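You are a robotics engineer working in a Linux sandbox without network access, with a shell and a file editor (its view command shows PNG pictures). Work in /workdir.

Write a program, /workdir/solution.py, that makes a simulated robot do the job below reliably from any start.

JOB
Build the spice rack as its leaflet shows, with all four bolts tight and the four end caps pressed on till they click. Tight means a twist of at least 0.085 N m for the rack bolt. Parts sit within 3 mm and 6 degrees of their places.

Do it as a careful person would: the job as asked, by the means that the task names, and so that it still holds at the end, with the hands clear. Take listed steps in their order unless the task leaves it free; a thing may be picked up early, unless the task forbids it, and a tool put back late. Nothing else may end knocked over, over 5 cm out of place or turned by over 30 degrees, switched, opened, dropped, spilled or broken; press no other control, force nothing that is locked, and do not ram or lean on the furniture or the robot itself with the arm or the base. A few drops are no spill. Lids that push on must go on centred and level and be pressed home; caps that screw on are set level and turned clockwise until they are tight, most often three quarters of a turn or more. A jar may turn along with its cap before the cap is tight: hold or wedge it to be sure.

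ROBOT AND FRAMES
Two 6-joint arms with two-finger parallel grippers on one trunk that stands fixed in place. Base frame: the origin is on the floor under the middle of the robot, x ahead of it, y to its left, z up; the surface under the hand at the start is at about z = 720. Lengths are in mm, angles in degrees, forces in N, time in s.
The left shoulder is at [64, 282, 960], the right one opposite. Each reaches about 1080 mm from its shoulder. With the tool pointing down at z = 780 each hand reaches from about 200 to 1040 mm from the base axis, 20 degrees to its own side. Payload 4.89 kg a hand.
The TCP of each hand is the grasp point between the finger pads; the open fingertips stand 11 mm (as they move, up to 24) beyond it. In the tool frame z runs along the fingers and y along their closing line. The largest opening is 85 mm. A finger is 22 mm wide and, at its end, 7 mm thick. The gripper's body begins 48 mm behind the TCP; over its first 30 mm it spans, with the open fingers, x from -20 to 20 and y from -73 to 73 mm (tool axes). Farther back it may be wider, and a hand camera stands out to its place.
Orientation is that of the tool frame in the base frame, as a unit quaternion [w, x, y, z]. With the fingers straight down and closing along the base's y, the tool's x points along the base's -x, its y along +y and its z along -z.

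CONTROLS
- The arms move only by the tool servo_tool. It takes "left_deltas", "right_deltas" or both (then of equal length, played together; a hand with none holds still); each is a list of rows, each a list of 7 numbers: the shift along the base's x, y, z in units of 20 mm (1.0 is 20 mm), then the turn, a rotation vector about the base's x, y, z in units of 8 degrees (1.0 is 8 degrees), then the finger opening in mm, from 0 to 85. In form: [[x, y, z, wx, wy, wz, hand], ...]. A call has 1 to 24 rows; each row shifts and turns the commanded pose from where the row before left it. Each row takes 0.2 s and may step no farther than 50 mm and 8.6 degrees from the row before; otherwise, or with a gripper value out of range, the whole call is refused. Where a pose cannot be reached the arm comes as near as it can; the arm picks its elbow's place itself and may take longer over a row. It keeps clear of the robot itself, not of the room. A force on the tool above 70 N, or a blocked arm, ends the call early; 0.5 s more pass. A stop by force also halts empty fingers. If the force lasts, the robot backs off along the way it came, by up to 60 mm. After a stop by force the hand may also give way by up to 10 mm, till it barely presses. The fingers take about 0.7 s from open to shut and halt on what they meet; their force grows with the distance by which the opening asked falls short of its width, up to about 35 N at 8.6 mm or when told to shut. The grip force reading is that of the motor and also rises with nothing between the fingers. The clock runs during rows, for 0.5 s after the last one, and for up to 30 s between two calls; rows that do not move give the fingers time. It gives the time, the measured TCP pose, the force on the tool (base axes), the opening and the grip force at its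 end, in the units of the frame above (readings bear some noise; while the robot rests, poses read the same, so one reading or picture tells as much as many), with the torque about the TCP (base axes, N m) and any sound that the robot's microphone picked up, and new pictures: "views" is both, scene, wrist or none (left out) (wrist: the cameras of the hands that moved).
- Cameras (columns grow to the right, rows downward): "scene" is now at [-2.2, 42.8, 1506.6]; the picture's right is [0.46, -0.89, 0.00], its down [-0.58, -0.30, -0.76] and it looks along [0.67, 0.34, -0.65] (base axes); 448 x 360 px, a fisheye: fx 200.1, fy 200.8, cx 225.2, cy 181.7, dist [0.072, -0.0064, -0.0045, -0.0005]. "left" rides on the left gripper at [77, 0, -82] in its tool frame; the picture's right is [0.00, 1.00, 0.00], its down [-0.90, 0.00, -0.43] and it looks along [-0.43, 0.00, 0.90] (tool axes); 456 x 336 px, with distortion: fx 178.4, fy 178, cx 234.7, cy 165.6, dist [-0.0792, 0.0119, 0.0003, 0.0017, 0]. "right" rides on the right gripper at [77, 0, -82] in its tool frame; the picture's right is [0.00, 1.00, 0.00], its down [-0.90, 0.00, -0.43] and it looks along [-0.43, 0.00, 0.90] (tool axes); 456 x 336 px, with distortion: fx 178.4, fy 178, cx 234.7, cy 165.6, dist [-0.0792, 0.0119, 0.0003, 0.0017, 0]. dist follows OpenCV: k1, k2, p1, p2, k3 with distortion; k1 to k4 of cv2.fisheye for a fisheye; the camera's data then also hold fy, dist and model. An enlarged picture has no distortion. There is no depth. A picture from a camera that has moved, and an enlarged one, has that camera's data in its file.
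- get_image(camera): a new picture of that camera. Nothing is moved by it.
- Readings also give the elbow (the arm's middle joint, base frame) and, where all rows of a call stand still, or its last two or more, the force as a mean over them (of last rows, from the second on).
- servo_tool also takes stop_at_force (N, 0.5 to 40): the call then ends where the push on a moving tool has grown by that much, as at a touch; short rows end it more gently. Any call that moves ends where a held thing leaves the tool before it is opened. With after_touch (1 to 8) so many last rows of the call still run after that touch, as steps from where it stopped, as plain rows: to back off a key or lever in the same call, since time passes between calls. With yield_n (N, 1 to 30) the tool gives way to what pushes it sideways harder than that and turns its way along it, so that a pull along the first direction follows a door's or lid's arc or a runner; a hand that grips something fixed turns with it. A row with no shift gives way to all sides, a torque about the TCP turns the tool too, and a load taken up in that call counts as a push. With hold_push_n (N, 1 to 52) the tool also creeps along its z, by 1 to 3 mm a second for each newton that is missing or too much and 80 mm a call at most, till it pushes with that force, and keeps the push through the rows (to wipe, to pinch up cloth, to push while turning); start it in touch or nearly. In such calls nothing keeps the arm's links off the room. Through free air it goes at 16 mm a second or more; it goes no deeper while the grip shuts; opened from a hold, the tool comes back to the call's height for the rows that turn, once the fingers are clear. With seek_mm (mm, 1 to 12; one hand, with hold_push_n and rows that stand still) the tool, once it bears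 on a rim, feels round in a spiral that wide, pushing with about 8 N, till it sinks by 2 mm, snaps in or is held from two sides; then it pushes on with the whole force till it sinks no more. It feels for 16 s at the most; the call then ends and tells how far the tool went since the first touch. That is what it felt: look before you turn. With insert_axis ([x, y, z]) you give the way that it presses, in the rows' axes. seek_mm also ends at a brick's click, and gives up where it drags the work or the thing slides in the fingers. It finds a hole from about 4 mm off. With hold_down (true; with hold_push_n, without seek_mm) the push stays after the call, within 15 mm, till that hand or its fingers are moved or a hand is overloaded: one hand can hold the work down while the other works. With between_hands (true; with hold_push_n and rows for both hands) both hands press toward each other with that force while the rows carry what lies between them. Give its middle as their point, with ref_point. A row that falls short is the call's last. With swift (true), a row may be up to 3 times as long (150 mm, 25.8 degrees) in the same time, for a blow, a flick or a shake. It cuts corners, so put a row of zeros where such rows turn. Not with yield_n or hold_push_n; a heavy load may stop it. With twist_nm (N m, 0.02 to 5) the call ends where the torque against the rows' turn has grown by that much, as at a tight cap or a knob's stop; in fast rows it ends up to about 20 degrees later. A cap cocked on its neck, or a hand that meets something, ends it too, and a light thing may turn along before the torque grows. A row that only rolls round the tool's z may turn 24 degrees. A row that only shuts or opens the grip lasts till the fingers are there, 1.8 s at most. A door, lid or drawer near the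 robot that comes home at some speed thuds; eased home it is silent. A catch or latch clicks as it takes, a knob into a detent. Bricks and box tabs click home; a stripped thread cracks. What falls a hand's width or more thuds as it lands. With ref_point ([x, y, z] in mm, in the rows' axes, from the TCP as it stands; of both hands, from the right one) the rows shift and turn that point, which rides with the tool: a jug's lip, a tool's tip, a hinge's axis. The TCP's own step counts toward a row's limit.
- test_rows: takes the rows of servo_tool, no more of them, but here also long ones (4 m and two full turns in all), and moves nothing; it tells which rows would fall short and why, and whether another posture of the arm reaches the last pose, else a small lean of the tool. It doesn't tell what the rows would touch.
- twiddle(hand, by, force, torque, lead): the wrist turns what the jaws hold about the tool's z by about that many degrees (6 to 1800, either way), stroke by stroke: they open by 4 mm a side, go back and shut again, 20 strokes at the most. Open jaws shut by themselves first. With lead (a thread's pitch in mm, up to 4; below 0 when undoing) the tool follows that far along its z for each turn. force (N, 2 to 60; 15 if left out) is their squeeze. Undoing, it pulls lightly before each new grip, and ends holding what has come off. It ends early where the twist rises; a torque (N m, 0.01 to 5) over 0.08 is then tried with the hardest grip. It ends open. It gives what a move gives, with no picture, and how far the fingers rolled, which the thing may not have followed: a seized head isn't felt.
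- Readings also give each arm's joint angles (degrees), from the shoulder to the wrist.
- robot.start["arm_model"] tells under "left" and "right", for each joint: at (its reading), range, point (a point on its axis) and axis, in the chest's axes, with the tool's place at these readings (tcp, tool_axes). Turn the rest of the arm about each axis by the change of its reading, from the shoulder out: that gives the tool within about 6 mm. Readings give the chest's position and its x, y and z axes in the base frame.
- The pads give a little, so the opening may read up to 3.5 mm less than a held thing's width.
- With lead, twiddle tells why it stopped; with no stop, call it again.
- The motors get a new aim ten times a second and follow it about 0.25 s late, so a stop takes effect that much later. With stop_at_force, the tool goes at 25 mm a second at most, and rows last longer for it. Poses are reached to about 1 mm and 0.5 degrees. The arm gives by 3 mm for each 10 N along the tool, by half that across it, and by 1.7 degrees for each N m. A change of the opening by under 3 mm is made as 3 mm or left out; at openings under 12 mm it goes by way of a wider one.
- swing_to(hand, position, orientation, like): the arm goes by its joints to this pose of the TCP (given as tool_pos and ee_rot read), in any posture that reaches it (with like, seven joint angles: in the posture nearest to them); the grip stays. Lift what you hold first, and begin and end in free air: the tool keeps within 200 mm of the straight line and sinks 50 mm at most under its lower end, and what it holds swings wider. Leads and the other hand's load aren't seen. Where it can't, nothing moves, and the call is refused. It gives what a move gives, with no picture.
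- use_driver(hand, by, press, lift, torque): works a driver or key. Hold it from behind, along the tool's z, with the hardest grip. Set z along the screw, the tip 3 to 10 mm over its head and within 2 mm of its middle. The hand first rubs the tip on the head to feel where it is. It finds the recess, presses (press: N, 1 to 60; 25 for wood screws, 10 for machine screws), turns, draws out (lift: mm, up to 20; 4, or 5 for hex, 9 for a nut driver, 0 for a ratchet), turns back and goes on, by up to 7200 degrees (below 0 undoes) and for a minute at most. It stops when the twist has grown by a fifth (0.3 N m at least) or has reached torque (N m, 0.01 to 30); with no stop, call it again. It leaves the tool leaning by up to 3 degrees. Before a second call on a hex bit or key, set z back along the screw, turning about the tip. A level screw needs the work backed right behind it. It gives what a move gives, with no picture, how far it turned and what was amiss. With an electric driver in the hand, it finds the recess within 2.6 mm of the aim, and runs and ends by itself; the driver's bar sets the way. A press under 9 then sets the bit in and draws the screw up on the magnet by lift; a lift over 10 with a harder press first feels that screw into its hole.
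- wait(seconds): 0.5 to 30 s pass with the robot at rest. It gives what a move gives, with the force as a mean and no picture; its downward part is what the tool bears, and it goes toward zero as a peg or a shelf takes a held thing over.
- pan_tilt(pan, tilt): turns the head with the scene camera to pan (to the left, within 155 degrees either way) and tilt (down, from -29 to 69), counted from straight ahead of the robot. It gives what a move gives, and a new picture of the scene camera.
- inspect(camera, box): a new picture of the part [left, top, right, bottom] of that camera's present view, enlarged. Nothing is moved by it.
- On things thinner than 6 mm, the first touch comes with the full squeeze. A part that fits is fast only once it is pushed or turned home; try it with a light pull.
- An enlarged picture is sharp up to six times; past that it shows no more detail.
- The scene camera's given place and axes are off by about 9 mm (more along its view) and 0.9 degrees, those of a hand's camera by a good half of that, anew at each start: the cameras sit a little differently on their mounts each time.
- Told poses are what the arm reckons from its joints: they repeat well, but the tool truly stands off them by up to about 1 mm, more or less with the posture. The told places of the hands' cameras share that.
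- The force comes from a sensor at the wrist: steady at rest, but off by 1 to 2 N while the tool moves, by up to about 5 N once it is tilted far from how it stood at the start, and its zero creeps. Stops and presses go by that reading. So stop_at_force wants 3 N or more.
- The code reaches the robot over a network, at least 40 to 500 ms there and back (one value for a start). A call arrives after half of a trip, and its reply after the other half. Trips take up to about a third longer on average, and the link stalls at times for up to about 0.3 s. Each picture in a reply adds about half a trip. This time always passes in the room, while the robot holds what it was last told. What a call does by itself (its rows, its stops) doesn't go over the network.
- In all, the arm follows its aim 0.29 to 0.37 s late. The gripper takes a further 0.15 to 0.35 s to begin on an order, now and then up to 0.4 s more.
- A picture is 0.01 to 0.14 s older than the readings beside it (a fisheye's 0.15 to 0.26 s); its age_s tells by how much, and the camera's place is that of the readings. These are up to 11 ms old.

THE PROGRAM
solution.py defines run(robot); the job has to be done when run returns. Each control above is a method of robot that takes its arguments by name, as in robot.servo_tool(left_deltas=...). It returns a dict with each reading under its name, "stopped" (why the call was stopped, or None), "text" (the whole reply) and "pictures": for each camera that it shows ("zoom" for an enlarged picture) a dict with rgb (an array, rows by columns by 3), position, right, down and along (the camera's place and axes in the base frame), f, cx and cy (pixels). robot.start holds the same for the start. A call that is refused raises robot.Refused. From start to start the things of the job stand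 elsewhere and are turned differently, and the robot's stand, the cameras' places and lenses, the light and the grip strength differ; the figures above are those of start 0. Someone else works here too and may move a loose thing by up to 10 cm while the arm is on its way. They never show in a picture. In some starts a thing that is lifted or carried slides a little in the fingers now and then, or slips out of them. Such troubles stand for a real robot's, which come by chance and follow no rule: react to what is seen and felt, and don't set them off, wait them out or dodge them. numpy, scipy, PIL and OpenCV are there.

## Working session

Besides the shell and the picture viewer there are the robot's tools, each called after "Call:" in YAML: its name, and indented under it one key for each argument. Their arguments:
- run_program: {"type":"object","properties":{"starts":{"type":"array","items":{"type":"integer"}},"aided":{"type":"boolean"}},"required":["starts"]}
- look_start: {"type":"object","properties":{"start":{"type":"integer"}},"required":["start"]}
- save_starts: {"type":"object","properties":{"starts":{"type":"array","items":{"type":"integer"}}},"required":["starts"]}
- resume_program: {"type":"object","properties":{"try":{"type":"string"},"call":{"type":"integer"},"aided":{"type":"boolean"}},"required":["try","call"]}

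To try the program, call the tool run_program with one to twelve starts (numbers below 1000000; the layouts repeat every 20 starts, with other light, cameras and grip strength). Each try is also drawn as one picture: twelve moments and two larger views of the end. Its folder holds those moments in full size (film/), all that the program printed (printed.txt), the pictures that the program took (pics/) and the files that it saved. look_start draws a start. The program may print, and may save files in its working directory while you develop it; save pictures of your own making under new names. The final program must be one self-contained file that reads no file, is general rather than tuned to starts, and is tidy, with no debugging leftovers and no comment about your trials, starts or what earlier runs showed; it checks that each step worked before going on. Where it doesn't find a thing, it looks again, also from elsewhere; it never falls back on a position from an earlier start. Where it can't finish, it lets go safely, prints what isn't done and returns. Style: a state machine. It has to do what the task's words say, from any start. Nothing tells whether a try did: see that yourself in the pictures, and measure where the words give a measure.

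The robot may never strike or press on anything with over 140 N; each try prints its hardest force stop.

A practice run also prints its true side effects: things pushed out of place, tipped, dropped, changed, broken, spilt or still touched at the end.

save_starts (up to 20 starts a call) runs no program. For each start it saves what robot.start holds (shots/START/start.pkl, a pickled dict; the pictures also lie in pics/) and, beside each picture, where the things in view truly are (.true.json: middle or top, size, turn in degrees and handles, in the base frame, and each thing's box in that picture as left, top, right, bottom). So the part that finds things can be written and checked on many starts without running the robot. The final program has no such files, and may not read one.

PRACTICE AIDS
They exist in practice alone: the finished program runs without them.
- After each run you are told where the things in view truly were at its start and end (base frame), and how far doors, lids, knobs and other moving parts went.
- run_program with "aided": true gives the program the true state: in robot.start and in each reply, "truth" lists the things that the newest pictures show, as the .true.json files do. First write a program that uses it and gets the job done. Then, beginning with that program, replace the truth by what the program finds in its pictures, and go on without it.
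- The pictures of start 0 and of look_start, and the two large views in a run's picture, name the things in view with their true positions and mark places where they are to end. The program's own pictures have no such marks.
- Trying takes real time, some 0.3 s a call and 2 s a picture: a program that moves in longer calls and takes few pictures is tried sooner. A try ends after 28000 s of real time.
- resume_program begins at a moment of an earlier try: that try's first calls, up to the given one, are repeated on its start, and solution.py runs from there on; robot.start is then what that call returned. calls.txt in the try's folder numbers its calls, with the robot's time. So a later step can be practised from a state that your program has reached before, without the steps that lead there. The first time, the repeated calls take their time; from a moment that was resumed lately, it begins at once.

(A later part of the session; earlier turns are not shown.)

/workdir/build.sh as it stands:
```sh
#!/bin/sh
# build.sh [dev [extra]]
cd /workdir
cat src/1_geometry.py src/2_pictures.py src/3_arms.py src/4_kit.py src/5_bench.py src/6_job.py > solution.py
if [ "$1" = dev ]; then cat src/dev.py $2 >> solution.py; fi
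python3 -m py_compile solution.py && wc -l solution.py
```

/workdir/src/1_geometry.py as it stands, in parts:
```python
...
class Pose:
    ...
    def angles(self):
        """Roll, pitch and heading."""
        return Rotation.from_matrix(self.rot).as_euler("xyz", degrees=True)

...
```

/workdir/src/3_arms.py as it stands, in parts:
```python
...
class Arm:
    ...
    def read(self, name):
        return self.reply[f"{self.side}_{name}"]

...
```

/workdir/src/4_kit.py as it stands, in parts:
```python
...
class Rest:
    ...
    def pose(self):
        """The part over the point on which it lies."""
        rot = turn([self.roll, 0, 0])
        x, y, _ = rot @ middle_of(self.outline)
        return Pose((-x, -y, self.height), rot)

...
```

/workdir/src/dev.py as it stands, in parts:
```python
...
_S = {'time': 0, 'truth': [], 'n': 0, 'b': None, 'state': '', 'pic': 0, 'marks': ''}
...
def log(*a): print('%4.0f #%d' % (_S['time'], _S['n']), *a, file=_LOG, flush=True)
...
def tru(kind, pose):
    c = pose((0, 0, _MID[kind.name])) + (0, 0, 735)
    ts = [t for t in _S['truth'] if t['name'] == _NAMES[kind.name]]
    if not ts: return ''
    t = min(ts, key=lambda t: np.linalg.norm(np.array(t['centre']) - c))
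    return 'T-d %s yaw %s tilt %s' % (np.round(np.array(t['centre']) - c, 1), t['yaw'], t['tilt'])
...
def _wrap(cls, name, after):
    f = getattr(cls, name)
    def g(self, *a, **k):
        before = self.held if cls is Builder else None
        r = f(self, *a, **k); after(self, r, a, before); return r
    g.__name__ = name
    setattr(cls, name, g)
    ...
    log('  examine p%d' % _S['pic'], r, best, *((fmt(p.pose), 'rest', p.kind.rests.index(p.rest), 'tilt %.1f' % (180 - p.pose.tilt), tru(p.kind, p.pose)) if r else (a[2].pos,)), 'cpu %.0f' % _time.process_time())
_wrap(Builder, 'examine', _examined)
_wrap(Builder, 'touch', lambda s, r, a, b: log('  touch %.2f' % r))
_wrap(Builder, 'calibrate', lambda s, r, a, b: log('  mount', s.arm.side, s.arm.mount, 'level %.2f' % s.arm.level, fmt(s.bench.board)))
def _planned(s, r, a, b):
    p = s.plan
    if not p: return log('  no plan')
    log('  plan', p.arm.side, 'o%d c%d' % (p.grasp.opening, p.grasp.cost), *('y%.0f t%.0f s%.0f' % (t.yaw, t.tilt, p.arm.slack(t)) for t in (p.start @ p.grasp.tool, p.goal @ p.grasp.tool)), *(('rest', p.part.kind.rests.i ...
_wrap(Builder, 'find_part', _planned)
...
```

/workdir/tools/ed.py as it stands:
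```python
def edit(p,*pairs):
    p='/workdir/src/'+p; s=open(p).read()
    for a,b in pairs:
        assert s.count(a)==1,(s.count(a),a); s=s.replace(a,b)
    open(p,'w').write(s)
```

```bash
cd /workdir && sed -n 301,600p src/6_job.py; cat src/drops2.py /tmp/sc.py
```

```text
        if not self.jobs or self.attempts > MOST_ATTEMPTS:
            return self.finish
        for arm in self.arms if self.job.kind is SHELF else self.arms[:1]:
            if not arm.calibrated:
                self.use(arm)
                return self.calibrate
        if self.job.action == "fit":
            if any(part.seat is self.job.seat for part in self.bench.parts):
                return self.check_seat
            return self.find_missing if self.bench.loose(self.job.kind, "missing") else self.choose_way
        self.use(max(self.arms, key=lambda arm: arm.slack(hand_at(*self.seat.pos))))
        self.arm.grip = self.job.kind.grasps[0].opening
        if not self.survey_rack():
            raise Trouble("the rack is not seen")
        return self.tighten if self.job.action == "tighten" else self.press

    def job_done(self):
        self.jobs.pop(0)
        self.attempts = 0
        return self.next_job

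    # ------------------------------------------------------------ states: fitting a part

    def choose_way(self):
        """Parts that have gone astray are used first, since they may be in the way."""
        bench, kind, arms = self.bench, self.job.kind, self.ready_arms()
        astray, stock = bench.loose(kind, "astray"), bench.loose(kind, "stock")
        if not astray and not stock:
            return self.find_lost

        def plans():
            for part in astray:
                if part.rest.use != "tip" and len(part.failed) < 3 * (part.drags + 1):
                    yield bench.choose_plan({part: part.pose}, self.seat, arms)
                    yield bench.rescue_plan(part, self.seat, arms)
            if stock and not any(bench.in_rack(part) and part.drags < 3 for part in astray):
                yield bench.choose_plan({part: part.pose for part in stock}, self.seat, arms)

        self.plan = next(filter(None, plans()), None)
        if not self.plan:
            return self.drag
        self.use(self.plan.arm)
        self.arm.grip = self.plan.grasp.opening
        if not self.plan.rest and not self.survey_rack() and not astray:
            raise Trouble("the rack is not seen")
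        return self.find_part

    def find_part(self):
        part, rest = self.plan.part, self.plan.rest
        if part.state == "stock" or not part.kind.large:
            self.look_again(part)
        if part.state == "missing":
            raise Trouble(f"the {part.kind.name} is not where it was")
        if part.state == "stock":
            part.home = part.pose
        goal = self.plan.goal if rest else self.seat
        self.plan = self.bench.choose_plan({part: part.pose}, goal, [self.arm], rest, rest is part.rest)
        return self.pick if self.plan else self.next_job

    def pick(self):
        arm, plan, kind = self.arm, self.plan, self.job.kind
        tool = plan.start @ plan.grasp.tool
        arm.grip = plan.grasp.opening
        above = tool.shifted(*APPROACH * way_out(tool))
        arm.travel(above, CLEAR_HEIGHT)
        arm.settle(above, 0.5, kind.lever)
        blocked = arm.feel_down(tool.pos[2], 5, 3, way_out(tool)) and arm.pose.pos[2] > tool.pos[2] + 1.5
        if blocked or not plan.grasp.least < arm.set_grip(0) < plan.grasp.width + 2:
            plan.part.failed.append((tool.pos, plan.grasp))
            plan.part.state, self.trail = "missing", [plan.start.pos]
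            raise Trouble(f"the fingers did not get hold of the {kind.name}")
        error = arm.pose.inverse() @ tool
        self.held = nudge(np.r_[error.pos, turn_vector(error.rot)] * (1, 0, 1, 0, 1, 0)) @ plan.grasp.tool.inverse()
        arm.move(arm.aim.shifted(z=25), step=8)
        return self.carry

    def carry(self):
        arm, plan, kind = self.arm, self.plan, self.job.kind
        tool = plan.goal @ self.held.inverse()
        hang = max(hand.pos[2] - (hand @ self.held)(kind.points)[:, 2].min() for hand in (arm.aim, tool))
        arm.travel(tool.shifted(z=kind.entry + 25), CLEAR_HEIGHT + max(0.0, hang - tip_reach(0)))
        return self.insert

    def check_hold(self):
        """Measure how the part sits along the fingers. A short one that seems far off has slid down in them."""
        kind, tool = self.job.kind, self.arm.pose
        guess, short = tool @ self.held, not kind.long
        views = [self.arm.look(guess(kind.shown), 14)]
        fit = fit_outline(views, kind.in_hand, guess, (5, 0, 0, 0, 0, 0))
        far = apart(fit.pose.pos, guess.pos) > (1.5 if short else 2)
        if short and far:
            fit = fit_outline(views, kind.in_hand, guess, (0, 0, 6, 0, 0, 0))
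        if fit.share > 0.4 and (short or far):
            self.held = tool.inverse() @ fit.pose

    def insert(self):
        """Lower the part by feel; where it stands on something, lift it and try a little aside."""
        arm, plan, kind = self.arm, self.plan, self.job.kind
        for number, (along, across, twist) in enumerate(TRIES):
            if twist and kind.lever < 30:
                continue
            if arm.read("opening") < plan.grasp.least:
                raise Slipped("the fingers are empty")
            if not plan.rest:
                self.check_hold()
            offset = Pose((1.1 * along, 1.1 * across, 0), yaw=math.degrees(twist / max(kind.lever, 1)))
            tool = plan.goal @ offset @ self.held.inverse()
            above = tool.shifted(z=kind.entry + (10 if number else 5))
            arm.move(above)
            arm.settle(above, 0.35, kind.lever)
            arm.feel_down(tool.pos[2] - 10, 6)
            self.gap = arm.pose.pos[2] - tool.pos[2]
            if self.gap < (max(kind.leeway, 3) if plan.rest else kind.leeway):
                return self.release
            arm.move(above.shifted(z=10), step=10)
        raise Trouble(f"the {kind.name} does not go into its place")

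    def release(self):
        plan, part = self.plan, self.plan.part
        part.pose, part.rest = plan.goal, plan.rest or part.kind.rests[0]
        if not plan.rest:
            part.seat, part.state = self.job.seat, "stock"
        elif apart(plan.goal.pos, part.home.pos) < 3 and not plan.rest.roll:
            part.pose, part.state = part.home, "stock"
        else:
            part.state, self.trail = "missing", [plan.goal.pos]
        self.held = None
        self.arm.set_grip(min(85.0, plan.grasp.width + 5))
        self.arm.move(self.arm.aim.shifted(z=25), step=10)
        return self.next_job if plan.rest else self.check_seat

    def check_seat(self):
        """See that the part lies in its seat; if it was let go above it, feel that it has sunk in."""
        kind, seat = self.job.kind, self.seat
        part = next(part for part in self.bench.parts if part.seat is self.job.seat)
        fits = (self.measure(kind, kind.on_rack, seat, 5, heading) for heading in (0, 50))
        fit = next((fit for fit in fits if fit.share > 0.5 and apart(fit.pose.pos, seat.pos) < 3), None)
        if not fit:
            part.seat, part.state, self.trail = None, "missing", [seat.pos]
            raise Trouble(f"the {kind.name} is not seen in its seat")
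        if not -2 < self.gap < 1.5:
            gap = self.gauge(Pose(fit.pose((0, 0, kind.boxes[0][-1, 2])), yaw=wrap(seat.yaw, 180)))
            if gap > 2:
                part.seat, part.state, self.trail = None, "missing", [seat.pos]
                raise Trouble(f"the {kind.name} stands {gap:.0f} mm over its seat")
        return self.job_done

    # ------------------------------------------------------------ states: making fast

    def tighten(self):
        """Turn the bolt down with the fingers till the wrist feels the torque, and feel that its head is down."""
        arm, seat = self.arm, self.seat
        fit = self.measure(BOLT, BOLT.on_rack, seat, 3)
        head = Pose(fit.pose.pos if fit.share > 0.5 else seat.pos)
        lowest = head.pos[2] - BOLT_TRAVEL - 4.8
        if self.attempts > 1:
            head = head.shifted(z=self.gauge(head))
        tool = head @ tips_at(0, 0, -5.2)
        arm.grip = BOLT.grasps[0].opening
        arm.travel(tool.shifted(z=12), CLEAR_HEIGHT)
        arm.settle(tool.shifted(z=12))
        if arm.feel_down(tool.pos[2], 4, 2) and arm.pose.pos[2] > tool.pos[2] + 1.5:
            raise Trouble("the fingers do not get down round the bolt")
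        rolled, tight = 0.0, False
        while not tight and rolled < 3600:
            reply = arm.twiddle(by=1800, lead=1.0, torque=TORQUES[min(self.attempts, len(TORQUES)) - 1])
            rolled += max(reply["fingers rolled"], 200)
            tight = "rose to the torque" in (reply["stopped"] or "")
            height = max(lowest + tip_reach(0), tool.pos[2] - rolled / 360)
            if not tight and arm.pose.pos[2] > height + 1:
                arm.feel_down(height)
        arm.move(arm.aim.shifted(z=55), step=15)
        gap = self.gauge(head.at_height(seat.pos[2])) + BOLT_TRAVEL
        if not tight or gap > 1.5:
            raise Trouble("the bolt is not tight")
        return self.job_done

    def press(self):
        """Push on the cap with the shut fingertips till it clicks, unless it is felt to be home already."""
        arm, clicks = self.arm, self.arm.clicks
        gap = self.touch(self.seat)
        if abs(gap) > 3:
            raise Trouble("the cap is not felt in its post")
        zero = arm.read("ft_force")[2]
        while arm.clicks == clicks and arm.read("ft_force")[2] - zero < 48 and arm.aim.pos[2] > arm.pose.pos[2] - 50:
            if arm.play([arm.aim.shifted(z=-2), arm.aim.shifted(z=-4), arm.aim.shifted(z=-4)]):
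                break
        arm.move(arm.pose.shifted(z=25), step=10)
        if arm.clicks == clicks and gap > -0.4 * CAP_TRAVEL:
            raise Trouble("the cap did not click")
        return self.job_done

    # ------------------------------------------------------------ states: when something went wrong

    def after_trouble(self, trouble):
        print(f"trouble: {trouble}")
        if not self.bench or not self.arm:
            self.attempts += 4
            return self.find_kit if self.attempts < MOST_ATTEMPTS else self.finish
        self.attempts += self.attempts > MOST_ATTEMPTS - 2 or isinstance(trouble, self.robot.Refused)
        if self.attempts > MOST_ATTEMPTS + 2:
            return self.finish
        self.arm.aim = self.arm.pose
        if self.held and isinstance(trouble, Slipped):
            self.lose_hold()
        if not self.held:
            return self.back_off
        if self.plan.goal is self.plan.start:
            return self.set_down
        self.plan = replace(self.plan, goal=self.plan.start, rest=self.plan.part.rest)
        return self.carry

    def lose_hold(self):
        part, place = self.plan.part, self.arm.pose @ self.held
        self.trail = [self.plan.start.pos, place.pos * (1, 1, 0)]
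        if apart(place.pos, self.plan.goal.pos) < 20:
            part.pose, part.rest = self.plan.goal, self.plan.rest or part.kind.rests[0]
            self.trail = [part.pose.pos]
        part.state, self.held = "missing", None

    def set_down(self):
        """Lower the part onto whatever is under it and let go."""
        try:
            self.arm.feel_down(self.arm.aim.pos[2] - (self.arm.aim @ self.held)(self.job.kind.points)[:, 2].min() - 15, 5, 4)
        finally:
            self.lose_hold()
        return self.back_off

    def back_off(self):
        arm = self.arm
        arm.set_grip(min(85.0, max(arm.read("opening") + 5, 12)))
        arm.move(arm.drawn_in(arm.aim.shifted(z=40)), step=10)
        return self.next_job

    def find_missing(self):
        """Measure the neighbours that a falling part may have shoved, then search for the part itself."""
        bench, kind, trail = self.bench, self.job.kind, self.trail
        part = bench.loose(kind, "missing")[0]
        for other in bench.loose(kind, "stock"):
            if apart(other.pose.pos, part.pose.pos) < 100:
                self.use_arm_for(other.pose.pos)
                self.look_again(other)
        self.trail = trail
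        if not self.search(part, 8):
            part.state = "lost"
            raise Trouble(f"the {kind.name} is not found")
        middle = middle_of(kind.on_rack)
        if not part.rest.roll and np.linalg.norm(part.pose(middle) - self.seat(middle)) < 2:
            part.seat, self.gap = self.job.seat, kind.leeway
        return self.next_job

    def find_lost(self):
        """Search the whole board for a part that was not found near its place."""
        part = self.bench.loose(self.job.kind, "lost")[0]
        self.trail = [part.pose.pos]
        return self.next_job if self.search(part, 30) else self.finish

    def drag(self):
        """Draw a part that the fingers cannot get round into the open, or tip it over."""
        for part in self.bench.loose(self.job.kind, "astray") or self.bench.loose(self.job.kind, "stock"):
            self.use_arm_for(part.pose.pos)
            arm, path = self.arm, self.bench.drag_path(part, self.arm)
            part.drags += 1
            if not path:
                continue
            part.state, self.trail = "missing", [part.pose.pos]
            arm.grip = 0.0
            arm.travel(path[0].shifted(z=14), CLEAR_HEIGHT)
            if not arm.feel_down(path[0].pos[2] - 8):
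                raise Trouble(f"the {part.kind.name} is not felt")
            path = [tool.shifted(z=arm.aim.pos[2] - path[0].pos[2]) for tool in path[1:]]
            arm.play(path, hold_push_n=6)
            arm.aim = arm.pose
            arm.move(arm.aim.shifted(z=40), step=10)
            part.pose = part.pose.shifted(*(path[-1].pos - path[0].pos)[:2])
            return self.next_job
        raise Trouble(f"no {self.job.kind.name} can be taken")

    def finish(self):
        try:
            if self.arm:
                self.park(self.arm)
        except (Trouble, self.robot.Refused) as trouble:
            print(f"trouble: {trouble}")
        for job in self.jobs:
            print(f"not done: {job.action} the {job.kind.name} at {job.seat.pos[:2].round()} of the rack")
        if not self.jobs:
            print("the spice rack is built")


def run(robot):
    Builder(robot).run()

# random drops within the real job; tightening is skipped
_RNG = {}
def SETUP(b):
    b.jobs = [j for j in b.jobs if j.action == 'fit']
    for j in b.jobs:
        if j.spot is HEAD: j.spot, j.marks = PIN, [(x, s * 90, 148.3) for x in (17, -17) for s in (-1, 1)]
        j.drops = DROPS.get(j.kind.name, 0)
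    if 'SKIP' in globals(): b.jobs = [j for k, j in enumerate(b.jobs) if not SKIP(k, j)]
def HOOK(b, state):
    if state.__name__ == 'finish' and len(b.jobs) > 1:
        log('GAVE UP', b.job.kind.name); return b.job_done
    if state.__name__ == 'carry' and b.job.drops and not b.plan.rest and b.plan.part.state == 'stock':
        rng = _RNG.setdefault('r', np.random.default_rng(int(b.bench.board.pos[0] * 100) + SEED))
        b.job.drops -= 1; a = b.arm; kind = b.job.kind
        tool = b.plan.goal @ b.held.inverse()
        hang = max(hand.pos[2] - (hand @ b.held)(kind.points)[:, 2].min() for hand in (a.aim, tool))
        target, height = tool.shifted(z=kind.entry + 25), CLEAR_HEIGHT + max(0.0, hang - tip_reach(0))
        poses = a.line([a.drawn_in(p.at_height(height)) for p in (a.aim, target) if p.pos[2] < height - 1] + [target], 40)[:24]
        k = int(rng.uniform(*SPAN) * (len(poses) - 1)); rows = []
        for n, pose in enumerate(poses[:k + 4]):
            rows.append([*(pose.pos - a.aim.pos) / 20, *turn_vector(pose.rot @ a.aim.rot.T) / 8, 0. if n < k else min(85., b.plan.grasp.width + 8)])
            a.aim = pose
        a.grip = rows[-1][-1]
        a.reply = b.robot.servo_tool(**{a.side + '_deltas': np.array(rows).tolist()})
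        log('DROP', kind.name, 'row %d of %d' % (k, len(poses)), poses[min(k + 1, len(poses) - 1)].pos)
        b.robot.wait(seconds=1.5)
        raise Slipped('dropped on purpose')
DROPS = {'side frame': 1, 'upper shelf': 1, 'slat': 1}
SPAN = (0.0, 0.8)
SEED = 1
def SKIP(k, j): return k > 5
```

```bash
cd /workdir && python3 - <<'E'
exec(open('/workdir/tools/ed.py').read())
edit('dev.py',("_wrap(Builder, 'examine', _examined)\n","""_wrap(Builder, 'examine', _examined)
def _large(s, r, a, b):
    fit, rest = r; _S.pop('fits', None)
    log('    large p%d' % _S['pic'], len(a[1]), 'views at', a[2].round(), '->', fit.pose.pos.round(1), fit.pose.angles.round(), 'rest', a[0].kind.rests.index(rest), '%.2f/%.2f' % (fit.score, fit.share), tru(a[0].kind, fit.pose), 'cpu %.0f' % _time.process_time())
_wrap(Bench, 'identify_large', _large)
_wrap(Builder, 'trace', lambda s, r, a, b: log('  trace', r))
"""))
E
./build.sh dev; ls runs | tail -5; cat tools/show.py
```

```text
1901 solution.py
027_start7
028_start24
028_start32
029_start21
029_start35
#!/usr/bin/env python3
"""show.py run cols scale pics...  (with the fitted outline where there is one)"""
exec(open('/workdir/tools/off.py').read())
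run=glob.glob('/workdir/runs/'+sys.argv[1]+'*')[0]; z=zooms(run); R=recs(run); ims=[]
for p in map(int,sys.argv[4:]):
    rs=[r for r in R if p in r['pics']]
    if rs:
        r=max(rs,key=lambda r:r['score'])
        ims.append(overlay(views_of(r)[r['pics'].index(p)],solids_of(r),Pose(*r['fit']),'p%d %s r%s %.2f'%(p,r['state'],r['rest'],r['share']),float(sys.argv[3])))
    else: ims.append(overlay(View(load(z[p-1]),735.),[],None,'p%d'%p,float(sys.argv[3])))
sheet(ims,int(sys.argv[2]))
```

Call:
run_program:
  starts: [40,42,43,46,49,58]

```text
start 40: the program ran to its end; ended at 1884 s after 577 calls; force stops 0; side effects: none; picture: runs/030_start40/film.png
truly, at the start (base frame, mm): bamboo slat middle [545.0, 375.0, 748.0], turned -90.0 degrees; bamboo slat middle [581.0, 375.0, 748.0], turned -90.0 degrees; bamboo slat middle [617.0, 375.0, 748.0], turned -90.0 degrees; bamboo slat middle [653.0, 375.0, 748.0], turned -90.0 degrees; bamboo slat middle [689.0, 375.0, 748.0], turned -90.0 degrees; side frame middle [782.0, 430.0, 815.0], turned -90.0 degrees; guard rod middle [690.0, -120.0, 754.0], turned 0.0 degrees; side frame middle [782.0, 340.0, 815.0], turned -90.0 degrees; guard rod middle [690.0, -160.0, 754.0], turned 0.0 degrees; upper shelf middle [570.0, 80.0, 755.0], turned -90.0 degrees; end cap middle [555.0, -222.0, 748.0], turned -90.0 degrees; end cap middle [603.0, -222.0, 748.0], turned -90.0 degrees; rack bolt middle [620.0, -285.0, 749.0], turned -90.0 degrees; end cap middle [651.0, -222.0, 748.0], turned -90.0 degrees; rack bolt middle [655.0, -285.0, 749.0], turned -90.0 degrees; end cap middle [699.0, -222.0, 748.0], turned -90.0 degrees
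truly, at the end (base frame, mm): bamboo slat middle [744.0, 79.0, 755.0], turned -90.0 degrees; bamboo slat middle [710.0, 79.0, 755.0], turned -90.0 degrees; bamboo slat middle [676.0, 80.0, 755.0], turned -90.0 degrees; bamboo slat middle [727.0, 79.0, 880.0], turned -91.0 degrees; bamboo slat middle [693.0, 79.0, 880.0], turned -91.0 degrees; side frame middle [711.0, 215.0, 823.0], turned -90.0 degrees; guard rod middle [660.0, 80.0, 891.0], turned 90.0 degrees; side frame middle [709.0, -55.0, 823.0], turned -90.0 degrees; guard rod middle [760.0, 79.0, 891.0], turned 90.0 degrees; upper shelf middle [710.0, 79.0, 871.0], turned -90.0 degrees; end cap middle [761.0, 214.0, 906.0], turned -90.0 degrees; end cap middle [661.0, 215.0, 906.0], turned -90.0 degrees; rack bolt middle [727.0, -55.0, 865.0], turned -114.0 degrees; end cap middle [759.0, -55.0, 906.0], turned -91.0 degrees; rack bolt middle [691.0, -55.0, 865.0], turned -117.0 degrees; end cap middle [659.0, -55.0, 906.0], turned -90.0 degrees
the spice rack is built

start 42: the program ran to its end; ended at 670 s after 348 calls; force stops 0; side effects: none; picture: runs/030_start42/film.png
truly, at the start (base frame, mm): bamboo slat middle [595.0, 425.0, 748.0], turned -90.0 degrees; bamboo slat middle [631.0, 425.0, 748.0], turned -90.0 degrees; bamboo slat middle [667.0, 425.0, 748.0], turned -90.0 degrees; bamboo slat middle [703.0, 425.0, 748.0], turned -90.0 degrees; bamboo slat middle [739.0, 425.0, 748.0], turned -90.0 degrees; side frame middle [832.0, 480.0, 815.0], turned -90.0 degrees; guard rod middle [740.0, -70.0, 754.0], turned 0.0 degrees; side frame middle [832.0, 390.0, 815.0], turned -90.0 degrees; guard rod middle [740.0, -110.0, 754.0], turned 0.0 degrees; upper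 shelf middle [620.0, 130.0, 755.0], turned -90.0 degrees; rack bolt middle [600.0, -235.0, 749.0], turned -90.0 degrees; end cap middle [605.0, -172.0, 748.0], turned -90.0 degrees; rack bolt middle [635.0, -235.0, 749.0], turned -90.0 degrees; end cap middle [653.0, -172.0, 748.0], turned -90.0 degrees; rack bolt middle [670.0, -235.0, 749.0], turned -90.0 degrees; end cap middle [701.0, -172.0, 748.0], turned -90.0 degrees
truly, at the end (base frame, mm): bamboo slat middle [795.0, 130.0, 755.0], turned -90.0 degrees; bamboo slat middle [761.0, 129.0, 755.0], turned -90.0 degrees; bamboo slat middle [727.0, 130.0, 755.0], turned -90.0 degrees; bamboo slat middle [703.0, 425.0, 748.0], turned -90.0 degrees; bamboo slat middle [739.0, 425.0, 748.0], turned -90.0 degrees; side frame middle [761.0, 265.0, 823.0], turned -90.0 degrees; guard rod middle [740.0, -70.0, 754.0], turned 0.0 degrees; side frame middle [761.0, -5.0, 823.0], turned -90.0 degrees; guard rod middle [740.0, -110.0, 754.0], turned 0.0 degrees; upper shelf middle [761.0, 129.0, 872.0], turned -90.0 degrees; rack bolt middle [779.0, 265.0, 872.0], turned -90.0 degrees; end cap middle [605.0, -172.0, 748.0], turned -90.0 degrees; rack bolt middle [760.0, -230.0, 739.0], turned 141.0 degrees; end cap middle [653.0, -171.0, 748.0], turned -90.0 degrees; rack bolt middle [670.0, -235.0, 749.0], turned -90.0 degrees; end cap middle [701.0, -172.0, 748.0], turned -90.0 degrees
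trouble: the part left the fingers
trouble: the bolt is not where it was
trouble: the bolt is not where it was
trouble: the bolt is not where it was
trouble: the bolt is not where it was
trouble: the bolt is not where it was
trouble: the bolt is not where it was
not done: fit the bolt at [-18. 135.] of the rack
not done: fit the bolt at [  18. -135.] of the rack
not done: fit the bolt at [ -18. -135.] of the rack
not done: tighten the bolt at [ 18. 135.] of the rack
not done: tighten the bolt at [-18. 135.] of the rack
not done: tighten the bolt at [  18. -135.] of the rack
not done: tighten the bolt at [ -18. -135.] of the rack
not done: fit the slat at [17.  0.] of the rack
not done: fit the slat at [-17.   0.] of the rack
not done: fit the guard rod at [50.  0.] of the rack
not done: fit the guard rod at [-50.   0.] of the rack
not done: fit the end cap at [ 50. 135.] of the rack
not done: fit the end cap at [-50. 135.] of the rack
not done: press the end cap at [ 50. 135.] of the rack
not done: press the end cap at [-50. 135.] of the rack
not done: fit the end cap at [  50. -135.] of the rack
not done: fit the end cap at [ -50. -135.] of the rack
not done: press the end cap at [  50. -135.] of the rack
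not done: press the end cap at [ -50. -135.] of the rack

start 43: the program ran to its end; ended at 1909 s after 633 calls; force stops 0; side effects: none; picture: runs/030_start43/film.png
truly, at the start (base frame, mm): bamboo slat middle [595.0, 325.0, 748.0], turned -90.0 degrees; bamboo slat middle [631.0, 325.0, 748.0], turned -90.0 degrees; bamboo slat middle [667.0, 325.0, 748.0], turned -90.0 degrees; bamboo slat middle [703.0, 325.0, 748.0], turned -90.0 degrees; bamboo slat middle [739.0, 325.0, 748.0], turned -90.0 degrees; side frame middle [832.0, 380.0, 815.0], turned -90.0 degrees; guard rod middle [740.0, -170.0, 754.0], turned 0.0 degrees; side frame middle [832.0, 290.0, 815.0], turned -90.0 degrees; guard rod middle [740.0, -210.0, 754.0], turned 0.0 degrees; upper shelf middle [620.0, 30.0, 755.0], turned -90.0 degrees; rack bolt middle [600.0, -335.0, 749.0], turned -90.0 degrees; end cap middle [605.0, -272.0, 748.0], turned -90.0 degrees; rack bolt middle [635.0, -335.0, 749.0], turned -90.0 degrees; end cap middle [653.0, -272.0, 748.0], turned -90.0 degrees; rack bolt middle [670.0, -335.0, 749.0], turned -90.0 degrees; end cap middle [701.0, -272.0, 748.0], turned -90.0 degrees
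truly, at the end (base frame, mm): bamboo slat middle [793.0, 30.0, 755.0], turned -90.0 degrees; bamboo slat middle [760.0, 29.0, 755.0], turned -90.0 degrees; bamboo slat middle [726.0, 30.0, 755.0], turned -90.0 degrees; bamboo slat middle [778.0, 30.0, 880.0], turned -90.0 degrees; bamboo slat middle [743.0, 30.0, 880.0], turned -90.0 degrees; side frame middle [759.0, 165.0, 823.0], turned -90.0 degrees; guard rod middle [709.0, 29.0, 891.0], turned 90.0 degrees; side frame middle [759.0, -105.0, 823.0], turned -90.0 degrees; guard rod middle [809.0, 29.0, 891.0], turned 90.0 degrees; upper shelf middle [760.0, 30.0, 871.0], turned -90.0 degrees; rack bolt middle [777.0, 165.0, 865.0], turned -52.0 degrees; end cap middle [809.0, 165.0, 906.0], turned -89.0 degrees; rack bolt middle [741.0, 165.0, 865.0], turned -104.0 degrees; end cap middle [709.0, 164.0, 906.0], turned -90.0 degrees; rack bolt middle [777.0, -105.0, 865.0], turned -115.0 degrees; end cap middle [809.0, -105.0, 906.0], turned -90.0 degrees
the spice rack is built

start 46: the program ran to its end; ended at 1700 s after 554 calls; force stops 0; side effects: none; picture: runs/030_start46/film.png
truly, at the start (base frame, mm): bamboo slat middle [445.0, 425.0, 748.0], turned -90.0 degrees; bamboo slat middle [481.0, 425.0, 748.0], turned -90.0 degrees; bamboo slat middle [517.0, 425.0, 748.0], turned -90.0 degrees; bamboo slat middle [553.0, 425.0, 748.0], turned -90.0 degrees; bamboo slat middle [589.0, 425.0, 748.0], turned -90.0 degrees; side frame middle [682.0, 480.0, 815.0], turned -90.0 degrees; guard rod middle [590.0, -70.0, 754.0], turned 0.0 degrees; side frame middle [682.0, 390.0, 815.0], turned -90.0 degrees; guard rod middle [590.0, -110.0, 754.0], turned 0.0 degrees;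 upper shelf middle [470.0, 130.0, 755.0], turned -90.0 degrees; end cap middle [455.0, -172.0, 748.0], turned -90.0 degrees; rack bolt middle [485.0, -235.0, 749.0], turned -90.0 degrees; end cap middle [503.0, -172.0, 748.0], turned -90.0 degrees; rack bolt middle [520.0, -235.0, 749.0], turned -90.0 degrees; end cap middle [551.0, -172.0, 748.0], turned -90.0 degrees; rack bolt middle [555.0, -235.0, 749.0], turned -90.0 degrees
truly, at the end (base frame, mm): bamboo slat middle [645.0, 130.0, 755.0], turned -90.0 degrees; bamboo slat middle [610.0, 130.0, 755.0], turned -90.0 degrees; bamboo slat middle [576.0, 130.0, 755.0], turned -90.0 degrees; bamboo slat middle [627.0, 130.0, 880.0], turned -90.0 degrees; bamboo slat middle [593.0, 130.0, 880.0], turned -90.0 degrees; side frame middle [610.0, 265.0, 823.0], turned -90.0 degrees; guard rod middle [560.0, 129.0, 891.0], turned 90.0 degrees; side frame middle [610.0, -5.0, 823.0], turned -90.0 degrees; guard rod middle [660.0, 130.0, 891.0], turned 90.0 degrees; upper shelf middle [610.0, 130.0, 871.0], turned -90.0 degrees; rack bolt middle [628.0, -5.0, 865.0], turned -116.0 degrees; end cap middle [660.0, -5.0, 906.0], turned -90.0 degrees; rack bolt middle [592.0, -5.0, 865.0], turned -118.0 degrees; end cap middle [560.0, -5.0, 906.0], turned -90.0 degrees
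the spice rack is built

start 49: the program ran to its end; ended at 1844 s after 567 calls; force stops 0; side effects: none; picture: runs/030_start49/film.png
truly, at the start (base frame, mm): bamboo slat middle [645.0, 225.0, 748.0], turned -90.0 degrees; bamboo slat middle [681.0, 225.0, 748.0], turned -90.0 degrees; bamboo slat middle [717.0, 225.0, 748.0], turned -90.0 degrees; bamboo slat middle [753.0, 225.0, 748.0], turned -90.0 degrees; bamboo slat middle [789.0, 225.0, 748.0], turned -90.0 degrees; side frame middle [882.0, 280.0, 815.0], turned -90.0 degrees; guard rod middle [790.0, -270.0, 754.0], turned 0.0 degrees; side frame middle [882.0, 190.0, 815.0], turned -90.0 degrees; guard rod middle [790.0, -310.0, 754.0], turned 0.0 degrees; upper shelf middle [670.0, -70.0, 755.0], turned -90.0 degrees; rack bolt middle [650.0, -435.0, 749.0], turned -90.0 degrees; end cap middle [655.0, -372.0, 748.0], turned -90.0 degrees; end cap middle [703.0, -372.0, 748.0], turned -90.0 degrees; end cap middle [751.0, -372.0, 748.0], turned -90.0 degrees; end cap middle [799.0, -372.0, 748.0], turned -90.0 degrees; red hex key middle [880.0, -405.0, 787.0], turned 0.0 degrees
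truly, at the end (base frame, mm): bamboo slat middle [843.0, -71.0, 755.0], turned -90.0 degrees; bamboo slat middle [810.0, -70.0, 755.0], turned 90.0 degrees; bamboo slat middle [775.0, -70.0, 755.0], turned -90.0 degrees; bamboo slat middle [828.0, -71.0, 880.0], turned -90.0 degrees; bamboo slat middle [793.0, -70.0, 880.0], turned 90.0 degrees; side frame middle [810.0, -206.0, 823.0], turned -90.0 degrees; guard rod middle [759.0, -70.0, 891.0], turned 90.0 degrees; side frame middle [809.0, 64.0, 823.0], turned -90.0 degrees; guard rod middle [859.0, -71.0, 891.0], turned 90.0 degrees; upper shelf middle [810.0, -70.0, 871.0], turned -90.0 degrees; rack bolt middle [827.0, 64.0, 865.0], turned -77.0 degrees; end cap middle [859.0, 64.0, 906.0], turned -90.0 degrees; end cap middle [759.0, 64.0, 906.0], turned -90.0 degrees; rack bolt middle [828.0, -206.0, 865.0], turned -117.0 degrees; end cap middle [860.0, -206.0, 906.0], turned -90.0 degrees; rack bolt middle [792.0, -206.0, 865.0], turned -121.0 degrees
the spice rack is built

start 58: the program ran to its end; ended at 789 s after 405 calls; force stops 0; side effects: none; picture: runs/030_start58/film.png
truly, at the start (base frame, mm): bamboo slat middle [645.0, 275.0, 748.0], turned -90.0 degrees; bamboo slat middle [681.0, 275.0, 748.0], turned -90.0 degrees; bamboo slat middle [717.0, 275.0, 748.0], turned -90.0 degrees; bamboo slat middle [753.0, 275.0, 748.0], turned -90.0 degrees; bamboo slat middle [789.0, 275.0, 748.0], turned -90.0 degrees; side frame middle [882.0, 330.0, 815.0], turned -90.0 degrees; guard rod middle [790.0, -220.0, 754.0], turned 0.0 degrees; side frame middle [882.0, 240.0, 815.0], turned -90.0 degrees; guard rod middle [790.0, -260.0, 754.0], turned 0.0 degrees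; upper shelf middle [670.0, -20.0, 755.0], turned -90.0 degrees; rack bolt middle [650.0, -385.0, 749.0], turned -90.0 degrees; end cap middle [655.0, -322.0, 748.0], turned -90.0 degrees; rack bolt middle [685.0, -385.0, 749.0], turned -90.0 degrees; end cap middle [703.0, -322.0, 748.0], turned -90.0 degrees; rack bolt middle [720.0, -385.0, 749.0], turned -90.0 degrees; end cap middle [751.0, -322.0, 748.0], turned -90.0 degrees
truly, at the end (base frame, mm): bamboo slat middle [844.0, -20.0, 755.0], turned 90.0 degrees; bamboo slat middle [810.0, -20.0, 755.0], turned -90.0 degrees; bamboo slat middle [776.0, -20.0, 755.0], turned -90.0 degrees; bamboo slat middle [753.0, 275.0, 748.0], turned -90.0 degrees; bamboo slat middle [789.0, 275.0, 748.0], turned -90.0 degrees; side frame middle [810.0, -155.0, 823.0], turned -90.0 degrees; guard rod middle [790.0, -220.0, 754.0], turned 0.0 degrees; side frame middle [810.0, 115.0, 823.0], turned -90.0 degrees; guard rod middle [790.0, -260.0, 754.0], turned 0.0 degrees; upper shelf middle [809.0, -21.0, 872.0], turned -90.0 degrees; rack bolt middle [828.0, 115.0, 871.0], turned -60.0 degrees; end cap middle [655.0, -322.0, 748.0], turned -90.0 degrees; rack bolt middle [792.0, 115.0, 871.0], turned -60.0 degrees; end cap middle [703.0, -322.0, 748.0], turned -90.0 degrees; rack bolt middle [828.0, -155.0, 871.0], turned -90.0 degrees; end cap middle [751.0, -322.0, 748.0], turned -90.0 degrees
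trouble: the part left the fingers
trouble: the part left the fingers
trouble: the bolt is not where it was
trouble: the bolt is not where it was
not done: fit the bolt at [ -18. -135.] of the rack
not done: tighten the bolt at [ 18. 135.] of the rack
not done: tighten the bolt at [-18. 135.] of the rack
not done: tighten the bolt at [  18. -135.] of the rack
not done: tighten the bolt at [ -18. -135.] of the rack
not done: fit the slat at [17.  0.] of the rack
not done: fit the slat at [-17.   0.] of the rack
not done: fit the guard rod at [50.  0.] of the rack
not done: fit the guard rod at [-50.   0.] of the rack
not done: fit the end cap at [ 50. 135.] of the rack
not done: fit the end cap at [-50. 135.] of the rack
not done: press the end cap at [ 50. 135.] of the rack
not done: press the end cap at [-50. 135.] of the rack
not done: fit the end cap at [  50. -135.] of the rack
not done: fit the end cap at [ -50. -135.] of the rack
not done: press the end cap at [  50. -135.] of the rack
not done: press the end cap at [ -50. -135.] of the rack
```

```bash
cd /workdir; for s in 40 43 46 49; do echo "== $s"; grep -E "TROUBLE|END|examine|trace|large" runs/030_start$s/log.txt | cut -c1-200; done; echo; echo "=== 42"; grep -n "" runs/030_start42/log.txt | awk -F: '/TROUBLE/{f=1} f' | grep -v pattern | cut -c1-220 | head -70
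```

```text
== 40
1884 #577 END jobs left 0 cpu 15
== 43
1909 #633 END jobs left 0 cpu 15
== 46
1700 #554 END jobs left 0 cpu 15
== 49
1844 #567 END jobs left 0 cpu 14

=== 42
69: 418 #218 TROUBLE in carry the part left the fingers
70: 418 #218     at [ 635.  -235.8  232.9] h179.89 from [ 635.15 -235.39   22.  ] to [742.92 263.89 144.6 ]
71: 421 #220 JOB fit bolt [-18.  135.  144.6] attempt 2
72: 421 #220   find_missing
73: 433 #224   measure bolt p57 [0.   0.64 0.  ] h-0.00 share 1.00 
74: 436 #226   measure bolt p58 [0.19 0.64 0.  ] h-0.00 share 1.00 
78: 450 #234   examine p62 True {0: '0.32/0.20', 1: '0.98/0.69', 2: '0.75/0.42'} [ 640.99 -213.2     6.2 ] h-115.62 rest 1 tilt 77.0  cpu 13
79: 450 #234 JOB fit bolt [-18.  135.  144.6] attempt 3
80: 458 #236   measure bolt p63 [ 0.16 -0.01  0.03] h0.00 share 0.90 
81: 458 #236   plan right o22 c51 y-90 t0 s305 y26 t0 s210 rest 1 [ 760.15 -238.65    6.2 ] h0.02 cpu 14
82: 484 #248     settled [-0.01 -0.04] 0.02
83: 487 #249     feel True gap 0.4 o 18.0 F [-0.2, 0.3, 0.6] T [-0.01, 0.03, 0.02]
84: 490 #251 JOB fit bolt [-18.  135.  144.6] attempt 4
85: 490 #251   find_missing
86: 493 #253   measure bolt p64 [ 0.09 -0.14  0.  ] h-0.00 share 1.00 
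87: 496 #255   measure bolt p65 [-0.08 -0.11  0.  ] h-0.00 share 1.00 
91: 509 #263   examine p69 True {1: '0.84/0.69', 2: '0.68/0.50'} [ 760.33 -238.38    6.2 ] h1.01 rest 1 tilt 77.0  cpu 19
92: 509 #263 JOB fit bolt [-18.  135.  144.6] attempt 5
93: 516 #265   measure bolt p70 [ 0.71  0.42 -1.81] h-0.00 share 0.38 
94: 516 #265 TROUBLE in find_part the bolt is not where it was
95: 520 #267 JOB fit bolt [-18.  135.  144.6] attempt 6
96: 520 #267   find_missing
97: 522 #269   measure bolt p71 [ 0.   -0.11  0.  ] h-0.00 share 1.00 
98: 526 #271   measure bolt p72 [-0.09  0.    0.  ] h-0.00 share 1.00 
102: 539 #279   examine p76 True {1: '0.81/0.66', 2: '0.68/0.49'} [ 760.86 -238.28    6.2 ] h1.00 rest 1 tilt 77.0  cpu 23
103: 539 #279 JOB fit bolt [-18.  135.  144.6] attempt 7
104: 546 #281   measure bolt p77 [ 0.15  0.08 -0.35] h-0.00 share 0.51 
105: 546 #281 TROUBLE in find_part the bolt is not where it was
106: 550 #283 JOB fit bolt [-18.  135.  144.6] attempt 8
107: 550 #283   find_missing
108: 552 #285   measure bolt p78 [0.   0.03 0.  ] h-0.00 share 1.00 
109: 555 #287   measure bolt p79 [ 0.06 -0.05  0.  ] h-0.00 share 1.00 
113: 568 #295   examine p83 True {1: '0.84/0.69', 2: '0.67/0.54'} [ 760.43 -238.48    6.2 ] h1.59 rest 1 tilt 77.0  cpu 28
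114: 568 #295 JOB fit bolt [-18.  135.  144.6] attempt 9
115: 575 #297   measure bolt p84 [ 0.62  0.42 -1.83] h-0.00 share 0.37 
116: 575 #297 TROUBLE in find_part the bolt is not where it was
117: 579 #299 JOB fit bolt [-18.  135.  144.6] attempt 10
118: 579 #299   find_missing
119: 581 #301   measure bolt p85 [ 0.06 -0.05  0.  ] h-0.00 share 1.00 
120: 584 #303   measure bolt p86 [ 0.14 -0.09  0.  ] h-0.00 share 1.00 
124: 598 #311   examine p90 True {1: '0.83/0.70', 2: '0.70/0.53'} [ 760.4  -238.37    6.2 ] h1.73 rest 1 tilt 77.0  cpu 33
125: 598 #311 JOB fit bolt [-18.  135.  144.6] attempt 11
126: 604 #313   measure bolt p91 [ 0.89  0.38 -1.66] h0.00 share 0.44 
127: 604 #313 TROUBLE in find_part the bolt is not where it was
128: 608 #315 JOB fit bolt [-18.  135.  144.6] attempt 12
129: 608 #315   find_missing
130: 610 #317   measure bolt p92 [-0.38  0.36  0.  ] h-0.00 share 1.00 
131: 614 #319   measure bolt p93 [-0.28  0.19  0.  ] h-0.00 share 1.00 
135: 627 #327   examine p97 True {1: '0.81/0.67', 2: '0.66/0.49'} [ 760.79 -238.31    6.2 ] h3.19 rest 1 tilt 77.0  cpu 37
136: 627 #327 JOB fit bolt [-18.  135.  144.6] attempt 13
137: 633 #329   measure bolt p98 [ 1.63  0.38 -1.67] h-0.00 share 0.35 
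138: 633 #329 TROUBLE in find_part the bolt is not where it was
139: 637 #331 JOB fit bolt [-18.  135.  144.6] attempt 14
140: 637 #331   find_missing
141: 639 #333   measure bolt p99 [ 0.15 -0.28  0.  ] h-0.00 share 1.00 
142: 642 #335   measure bolt p100 [0.19 0.   0.  ] h-0.00 share 1.00 
146: 656 #343   examine p104 True {1: '0.84/0.69', 2: '0.69/0.49'} [ 760.42 -238.27    6.2 ] h1.04 rest 1 tilt 77.0  cpu 42
147: 656 #343 JOB fit bolt [-18.  135.  144.6] attempt 15
148: 662 #345   measure bolt p105 [ 0.62  0.41 -1.76] h0.00 share 0.38 
149: 662 #345 TROUBLE in find_part the bolt is not where it was
150: 666 #347 JOB fit bolt [-18.  135.  144.6] attempt 17
151: 666 #347   finish
152: 670 #348 END jobs left 19 cpu 42
```

```bash
cd /workdir && echo "=== 58"; grep -n "" runs/030_start58/log.txt | awk -F: '/TROUBLE/{f=1} f' | grep -v pattern | cut -c1-220 | tail -90
```

```text
=== 58
84: 481 #264 TROUBLE in carry the part left the fingers
85: 481 #264     at [ 755.1 -385.1  222.7] h-179.66 from [ 755.08 -384.87   22.  ] to [ 790.57 -155.79  144.6 ]
86: 485 #266 JOB fit bolt [ -18.  -135.   144.6] attempt 2
87: 485 #266   find_missing
91: 497 #274   examine p70 False {0: '0.21/0.13', 1: '0.78/0.47', 2: '0.68/0.39'} [ 755.08 -384.87   22.  ] cpu 13
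98: 516 #284   examine p75 False {0: '0.21/0.18', 1: '0.75/0.43', 2: '0.73/0.42'} [ 754.08 -384.87    6.  ] cpu 16
102: 532 #292   examine p79 False {0: '0.18/0.16', 1: '0.78/0.41', 2: '0.73/0.43'} [ 720.08 -384.87    6.  ] cpu 20
106: 549 #300   examine p83 False {0: '0.18/0.13', 1: '0.77/0.42', 2: '0.73/0.41'} [ 685.08 -384.87    6.  ] cpu 24
110: 565 #308   examine p87 True {0: '0.28/0.21', 1: '1.11/0.84', 2: '0.73/0.51'} [ 680.84 -350.22    6.2 ] h-146.81 rest 1 tilt 77.0  cpu 28
111: 565 #308 JOB fit bolt [ -18.  -135.   144.6] attempt 3
112: 573 #310   measure bolt p88 [ 0.03 -0.01  0.05] h-0.00 share 0.79 
113: 573 #310   plan right o19 c41 y-90 t0 s302 y57 t0 s177 rest 1 [ 809.13 -388.05    6.2 ] h-0.04 cpu 29
114: 586 #315     STOP stopped in row 4 (right hand): the held thing left the tool; the commanded pose is now the measured one
115: 586 #315 TROUBLE in carry the part left the fingers
116: 586 #315     at [ 684.6 -356.6  176. ] h90.16 from [ 680.79 -350.2     6.2 ] to [ 809.13 -388.05    6.2 ]
117: 589 #317 JOB fit bolt [ -18.  -135.   144.6] attempt 4
118: 589 #317   find_missing
122: 604 #325   examine p92 True {0: '0.27/0.19', 1: '0.77/0.48', 2: '1.40/0.88'} [ 684.56 -346.97   -0.  ] h-146.31 rest 2 tilt 180.0  cpu 33
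123: 604 #325 JOB fit bolt [ -18.  -135.   144.6] attempt 5
124: 604 #325   drag
125: 616 #327     feel True gap -7.5 o 0.0 F [0.6, -0.5, 0.9] T [0.04, 0.04, -0.01]
126: 622 #330 JOB fit bolt [ -18.  -135.   144.6] attempt 6
127: 622 #330   find_missing
131: 637 #338   examine p96 True {0: '0.33/0.21', 1: '0.76/0.44', 2: '1.39/0.88'} [ 684.55 -347.06   -0.  ] h-145.81 rest 2 tilt 180.0  cpu 37
132: 637 #338 JOB fit bolt [ -18.  -135.   144.6] attempt 7
133: 637 #338   drag
134: 650 #340     feel True gap -8.1 o 0.0 F [0.0, -0.1, 0.2] T [0.02, 0.02, 0.01]
135: 656 #343 JOB fit bolt [ -18.  -135.   144.6] attempt 8
136: 656 #343   find_missing
140: 671 #351   examine p100 True {0: '0.35/0.24', 1: '0.77/0.48', 2: '1.37/0.88'} [ 684.5  -346.95   -0.  ] h-146.31 rest 2 tilt 180.0  cpu 41
141: 671 #351 JOB fit bolt [ -18.  -135.   144.6] attempt 9
142: 671 #351   drag
143: 682 #353     feel True gap -3.3 o 0.0 F [-0.3, -0.4, -0.1] T [0.05, -0.02, -0.01]
144: 688 #356 JOB fit bolt [ -18.  -135.   144.6] attempt 10
145: 688 #356   find_missing
149: 699 #362   examine p103 True {0: '0.43/0.30', 1: '1.16/0.77', 2: '0.84/0.58'} [ 692.33 -342.85    3.7 ] h-87.30 rest 1 tilt 77.0  cpu 45
150: 699 #362 JOB fit bolt [ -18.  -135.   144.6] attempt 11
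151: 706 #364   measure bolt p104 [ 1.46  0.05 -0.22] h-0.00 share 0.92 
152: 706 #364   plan right o21 c54 y-90 t0 s285 y-3 t0 s170 rest 1 [ 809.13 -388.05    6.2 ] h-0.04 cpu 46
153: 733 #377     settled [0.09 0.01] -0.12
154: 736 #378     feel True gap -2.3 o 17.5 F [0.1, -0.1, 0.7] T [-0.01, 0.01, 0.02]
155: 740 #380 JOB fit bolt [ -18.  -135.   144.6] attempt 12
156: 740 #380   find_missing
160: 752 #388   examine p108 True {0: '0.17/0.11', 1: '0.76/0.63', 2: '0.63/0.41'} [ 809.13 -388.35    6.2 ] h-0.26 rest 1 tilt 77.0  cpu 51
161: 752 #388 JOB fit bolt [ -18.  -135.   144.6] attempt 13
162: 759 #390   measure bolt p109 [ 2.05  0.38 -1.65] h0.00 share 0.32 
163: 759 #390 TROUBLE in find_part the bolt is not where it was
164: 763 #392 JOB fit bolt [ -18.  -135.   144.6] attempt 14
165: 763 #392   find_missing
169: 774 #400   examine p113 True {0: '0.17/0.11', 1: '0.78/0.67', 2: '0.62/0.44'} [ 809.28 -388.48    6.2 ] h0.03 rest 1 tilt 77.0  cpu 56
170: 774 #400 JOB fit bolt [ -18.  -135.   144.6] attempt 15
171: 781 #402   measure bolt p114 [ 1.73  0.39 -1.68] h-0.00 share 0.35 
172: 781 #402 TROUBLE in find_part the bolt is not where it was
173: 784 #404 JOB fit bolt [ -18.  -135.   144.6] attempt 17
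174: 784 #404   finish
175: 789 #405 END jobs left 17 cpu 56
```

```bash
cd /workdir && python3 tools/show.py 030_start42 4 0.6 59 60 61 62 66 67 68 69 70 77 63 64 && cp /tmp/m.png /tmp/m1.png && python3 tools/show.py 030_start58 4 0.6 84 85 86 87 89 90 91 92 105 106 107 108 109 104 101 102 && cp /tmp/m.png /tmp/m2.png; cat tools/off.py tools/base.py
```

```text
"""offline helpers"""
import json,glob,pickle,sys,os
for f in ('1_geometry','2_pictures','3_arms','4_kit','5_bench','6_job'): exec(open('/workdir/src/%s.py'%f).read())
np.set_printoptions(precision=2,suppress=True,linewidth=200)
KINDS={k.name:k for k in (SLAT,FRAME,SHELF,BOLT,ROD,CAP)}
def load(f):
    p=json.load(open(f+'.json')); p={k:(np.array(v) if isinstance(v,list) else v) for k,v in p.items()}
    p['rgb']=cv2.imread(f+'.png')[...,::-1].copy(); return p
def zooms(run): return sorted((f[:-4] for f in glob.glob(run+'/pics/*_zoom.png')),key=lambda f:int(os.path.basename(f).split('_')[0]))
def recs(run):
    z=zooms(run); out=pickle.load(open(run+'/rec.pkl','rb'))
    for r in out:
        if 'pic' in r: r['pics']=[r['pic']]; r['cams']=[r['cam']]
        r['files']=[z[p-1] for p in r['pics']]; r['run']=run
    return out
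def views_of(r):
    out=[]
    for f,c in zip(r['files'],r['cams']):
        v=View(load(f),735.); v.camera=Pose(*c); out.append(v)
    return out
def solids_of(r):
    k=KINDS[r['kind']]; return k.on_rack if r.get('rest') is None else k.rests[r['rest']].outline
def overlay(view,solids,pose,text='',s=1.0,gamma=.7):
    im=(255*(view.picture['rgb']/255.)**gamma).astype(np.uint8); im=cv2.resize(im,None,fx=s,fy=s)
    for _,_,px,_ in edges_of(view,solids,pose):
        for u in (px+.5)*s-.5: cv2.circle(im,(int(u[0]*16),int(u[1]*16)),14,(255,0,0),-1,cv2.LINE_AA,4)
    cv2.putText(im,text,(2,12),0,.42,(255,255,0)); return im
def sheet(ims,cols,out='/tmp/m.png'):
    w=max(i.shape[1] for i in ims); rows=[]
    for k in range(0,len(ims),cols):
        h=max(i.shape[0] for i in ims[k:k+cols]); R=np.zeros((h+2,(w+2)*cols,3),np.uint8)
        for j,i in enumerate(ims[k:k+cols]): R[:i.shape[0],j*(w+2):j*(w+2)+i.shape[1]]=i
        rows.append(R)
    cv2.imwrite(out,np.vstack(rows)[...,::-1])
exec(open('/workdir/tools/off.py').read())
import time
st=pickle.load(open('/workdir/shots/4/start.pkl','rb'))
class R: start=st
arms=[Arm(R,'right'),Arm(R,'left')]
def bench_at(c,upto):
    b=Bench(Pose((*c,0))); jobs=[j for j in leaflet() if j.action=='fit']
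    for j in jobs[:upto]: b.loose(j.kind,'stock')[0].seat=j.seat
    return b,jobs[upto]
def case(c,upto,pos,h,ri):
    b,j=bench_at(c,upto); p=b.loose(j.kind,'stock')[0]; rest=j.kind.rests[ri]
    p.pose=Pose(pos,turn([0,0,h])@rest.pose.rot); p.rest=rest; p.state='astray'
    return b,j,p
def vw(run,ps,level,mount):
    z=zooms('/workdir/runs/'+run); return [View(load(z[p-1]),level,np.array(mount)) for p in ps]
def ev(v):
    e=v.channels['new']; im=v.picture['rgb'].copy()//2
    im[...,0]+=np.uint8(127*np.clip(e,0,1)); im[...,2]+=np.uint8(100*(e==0)); return im
```

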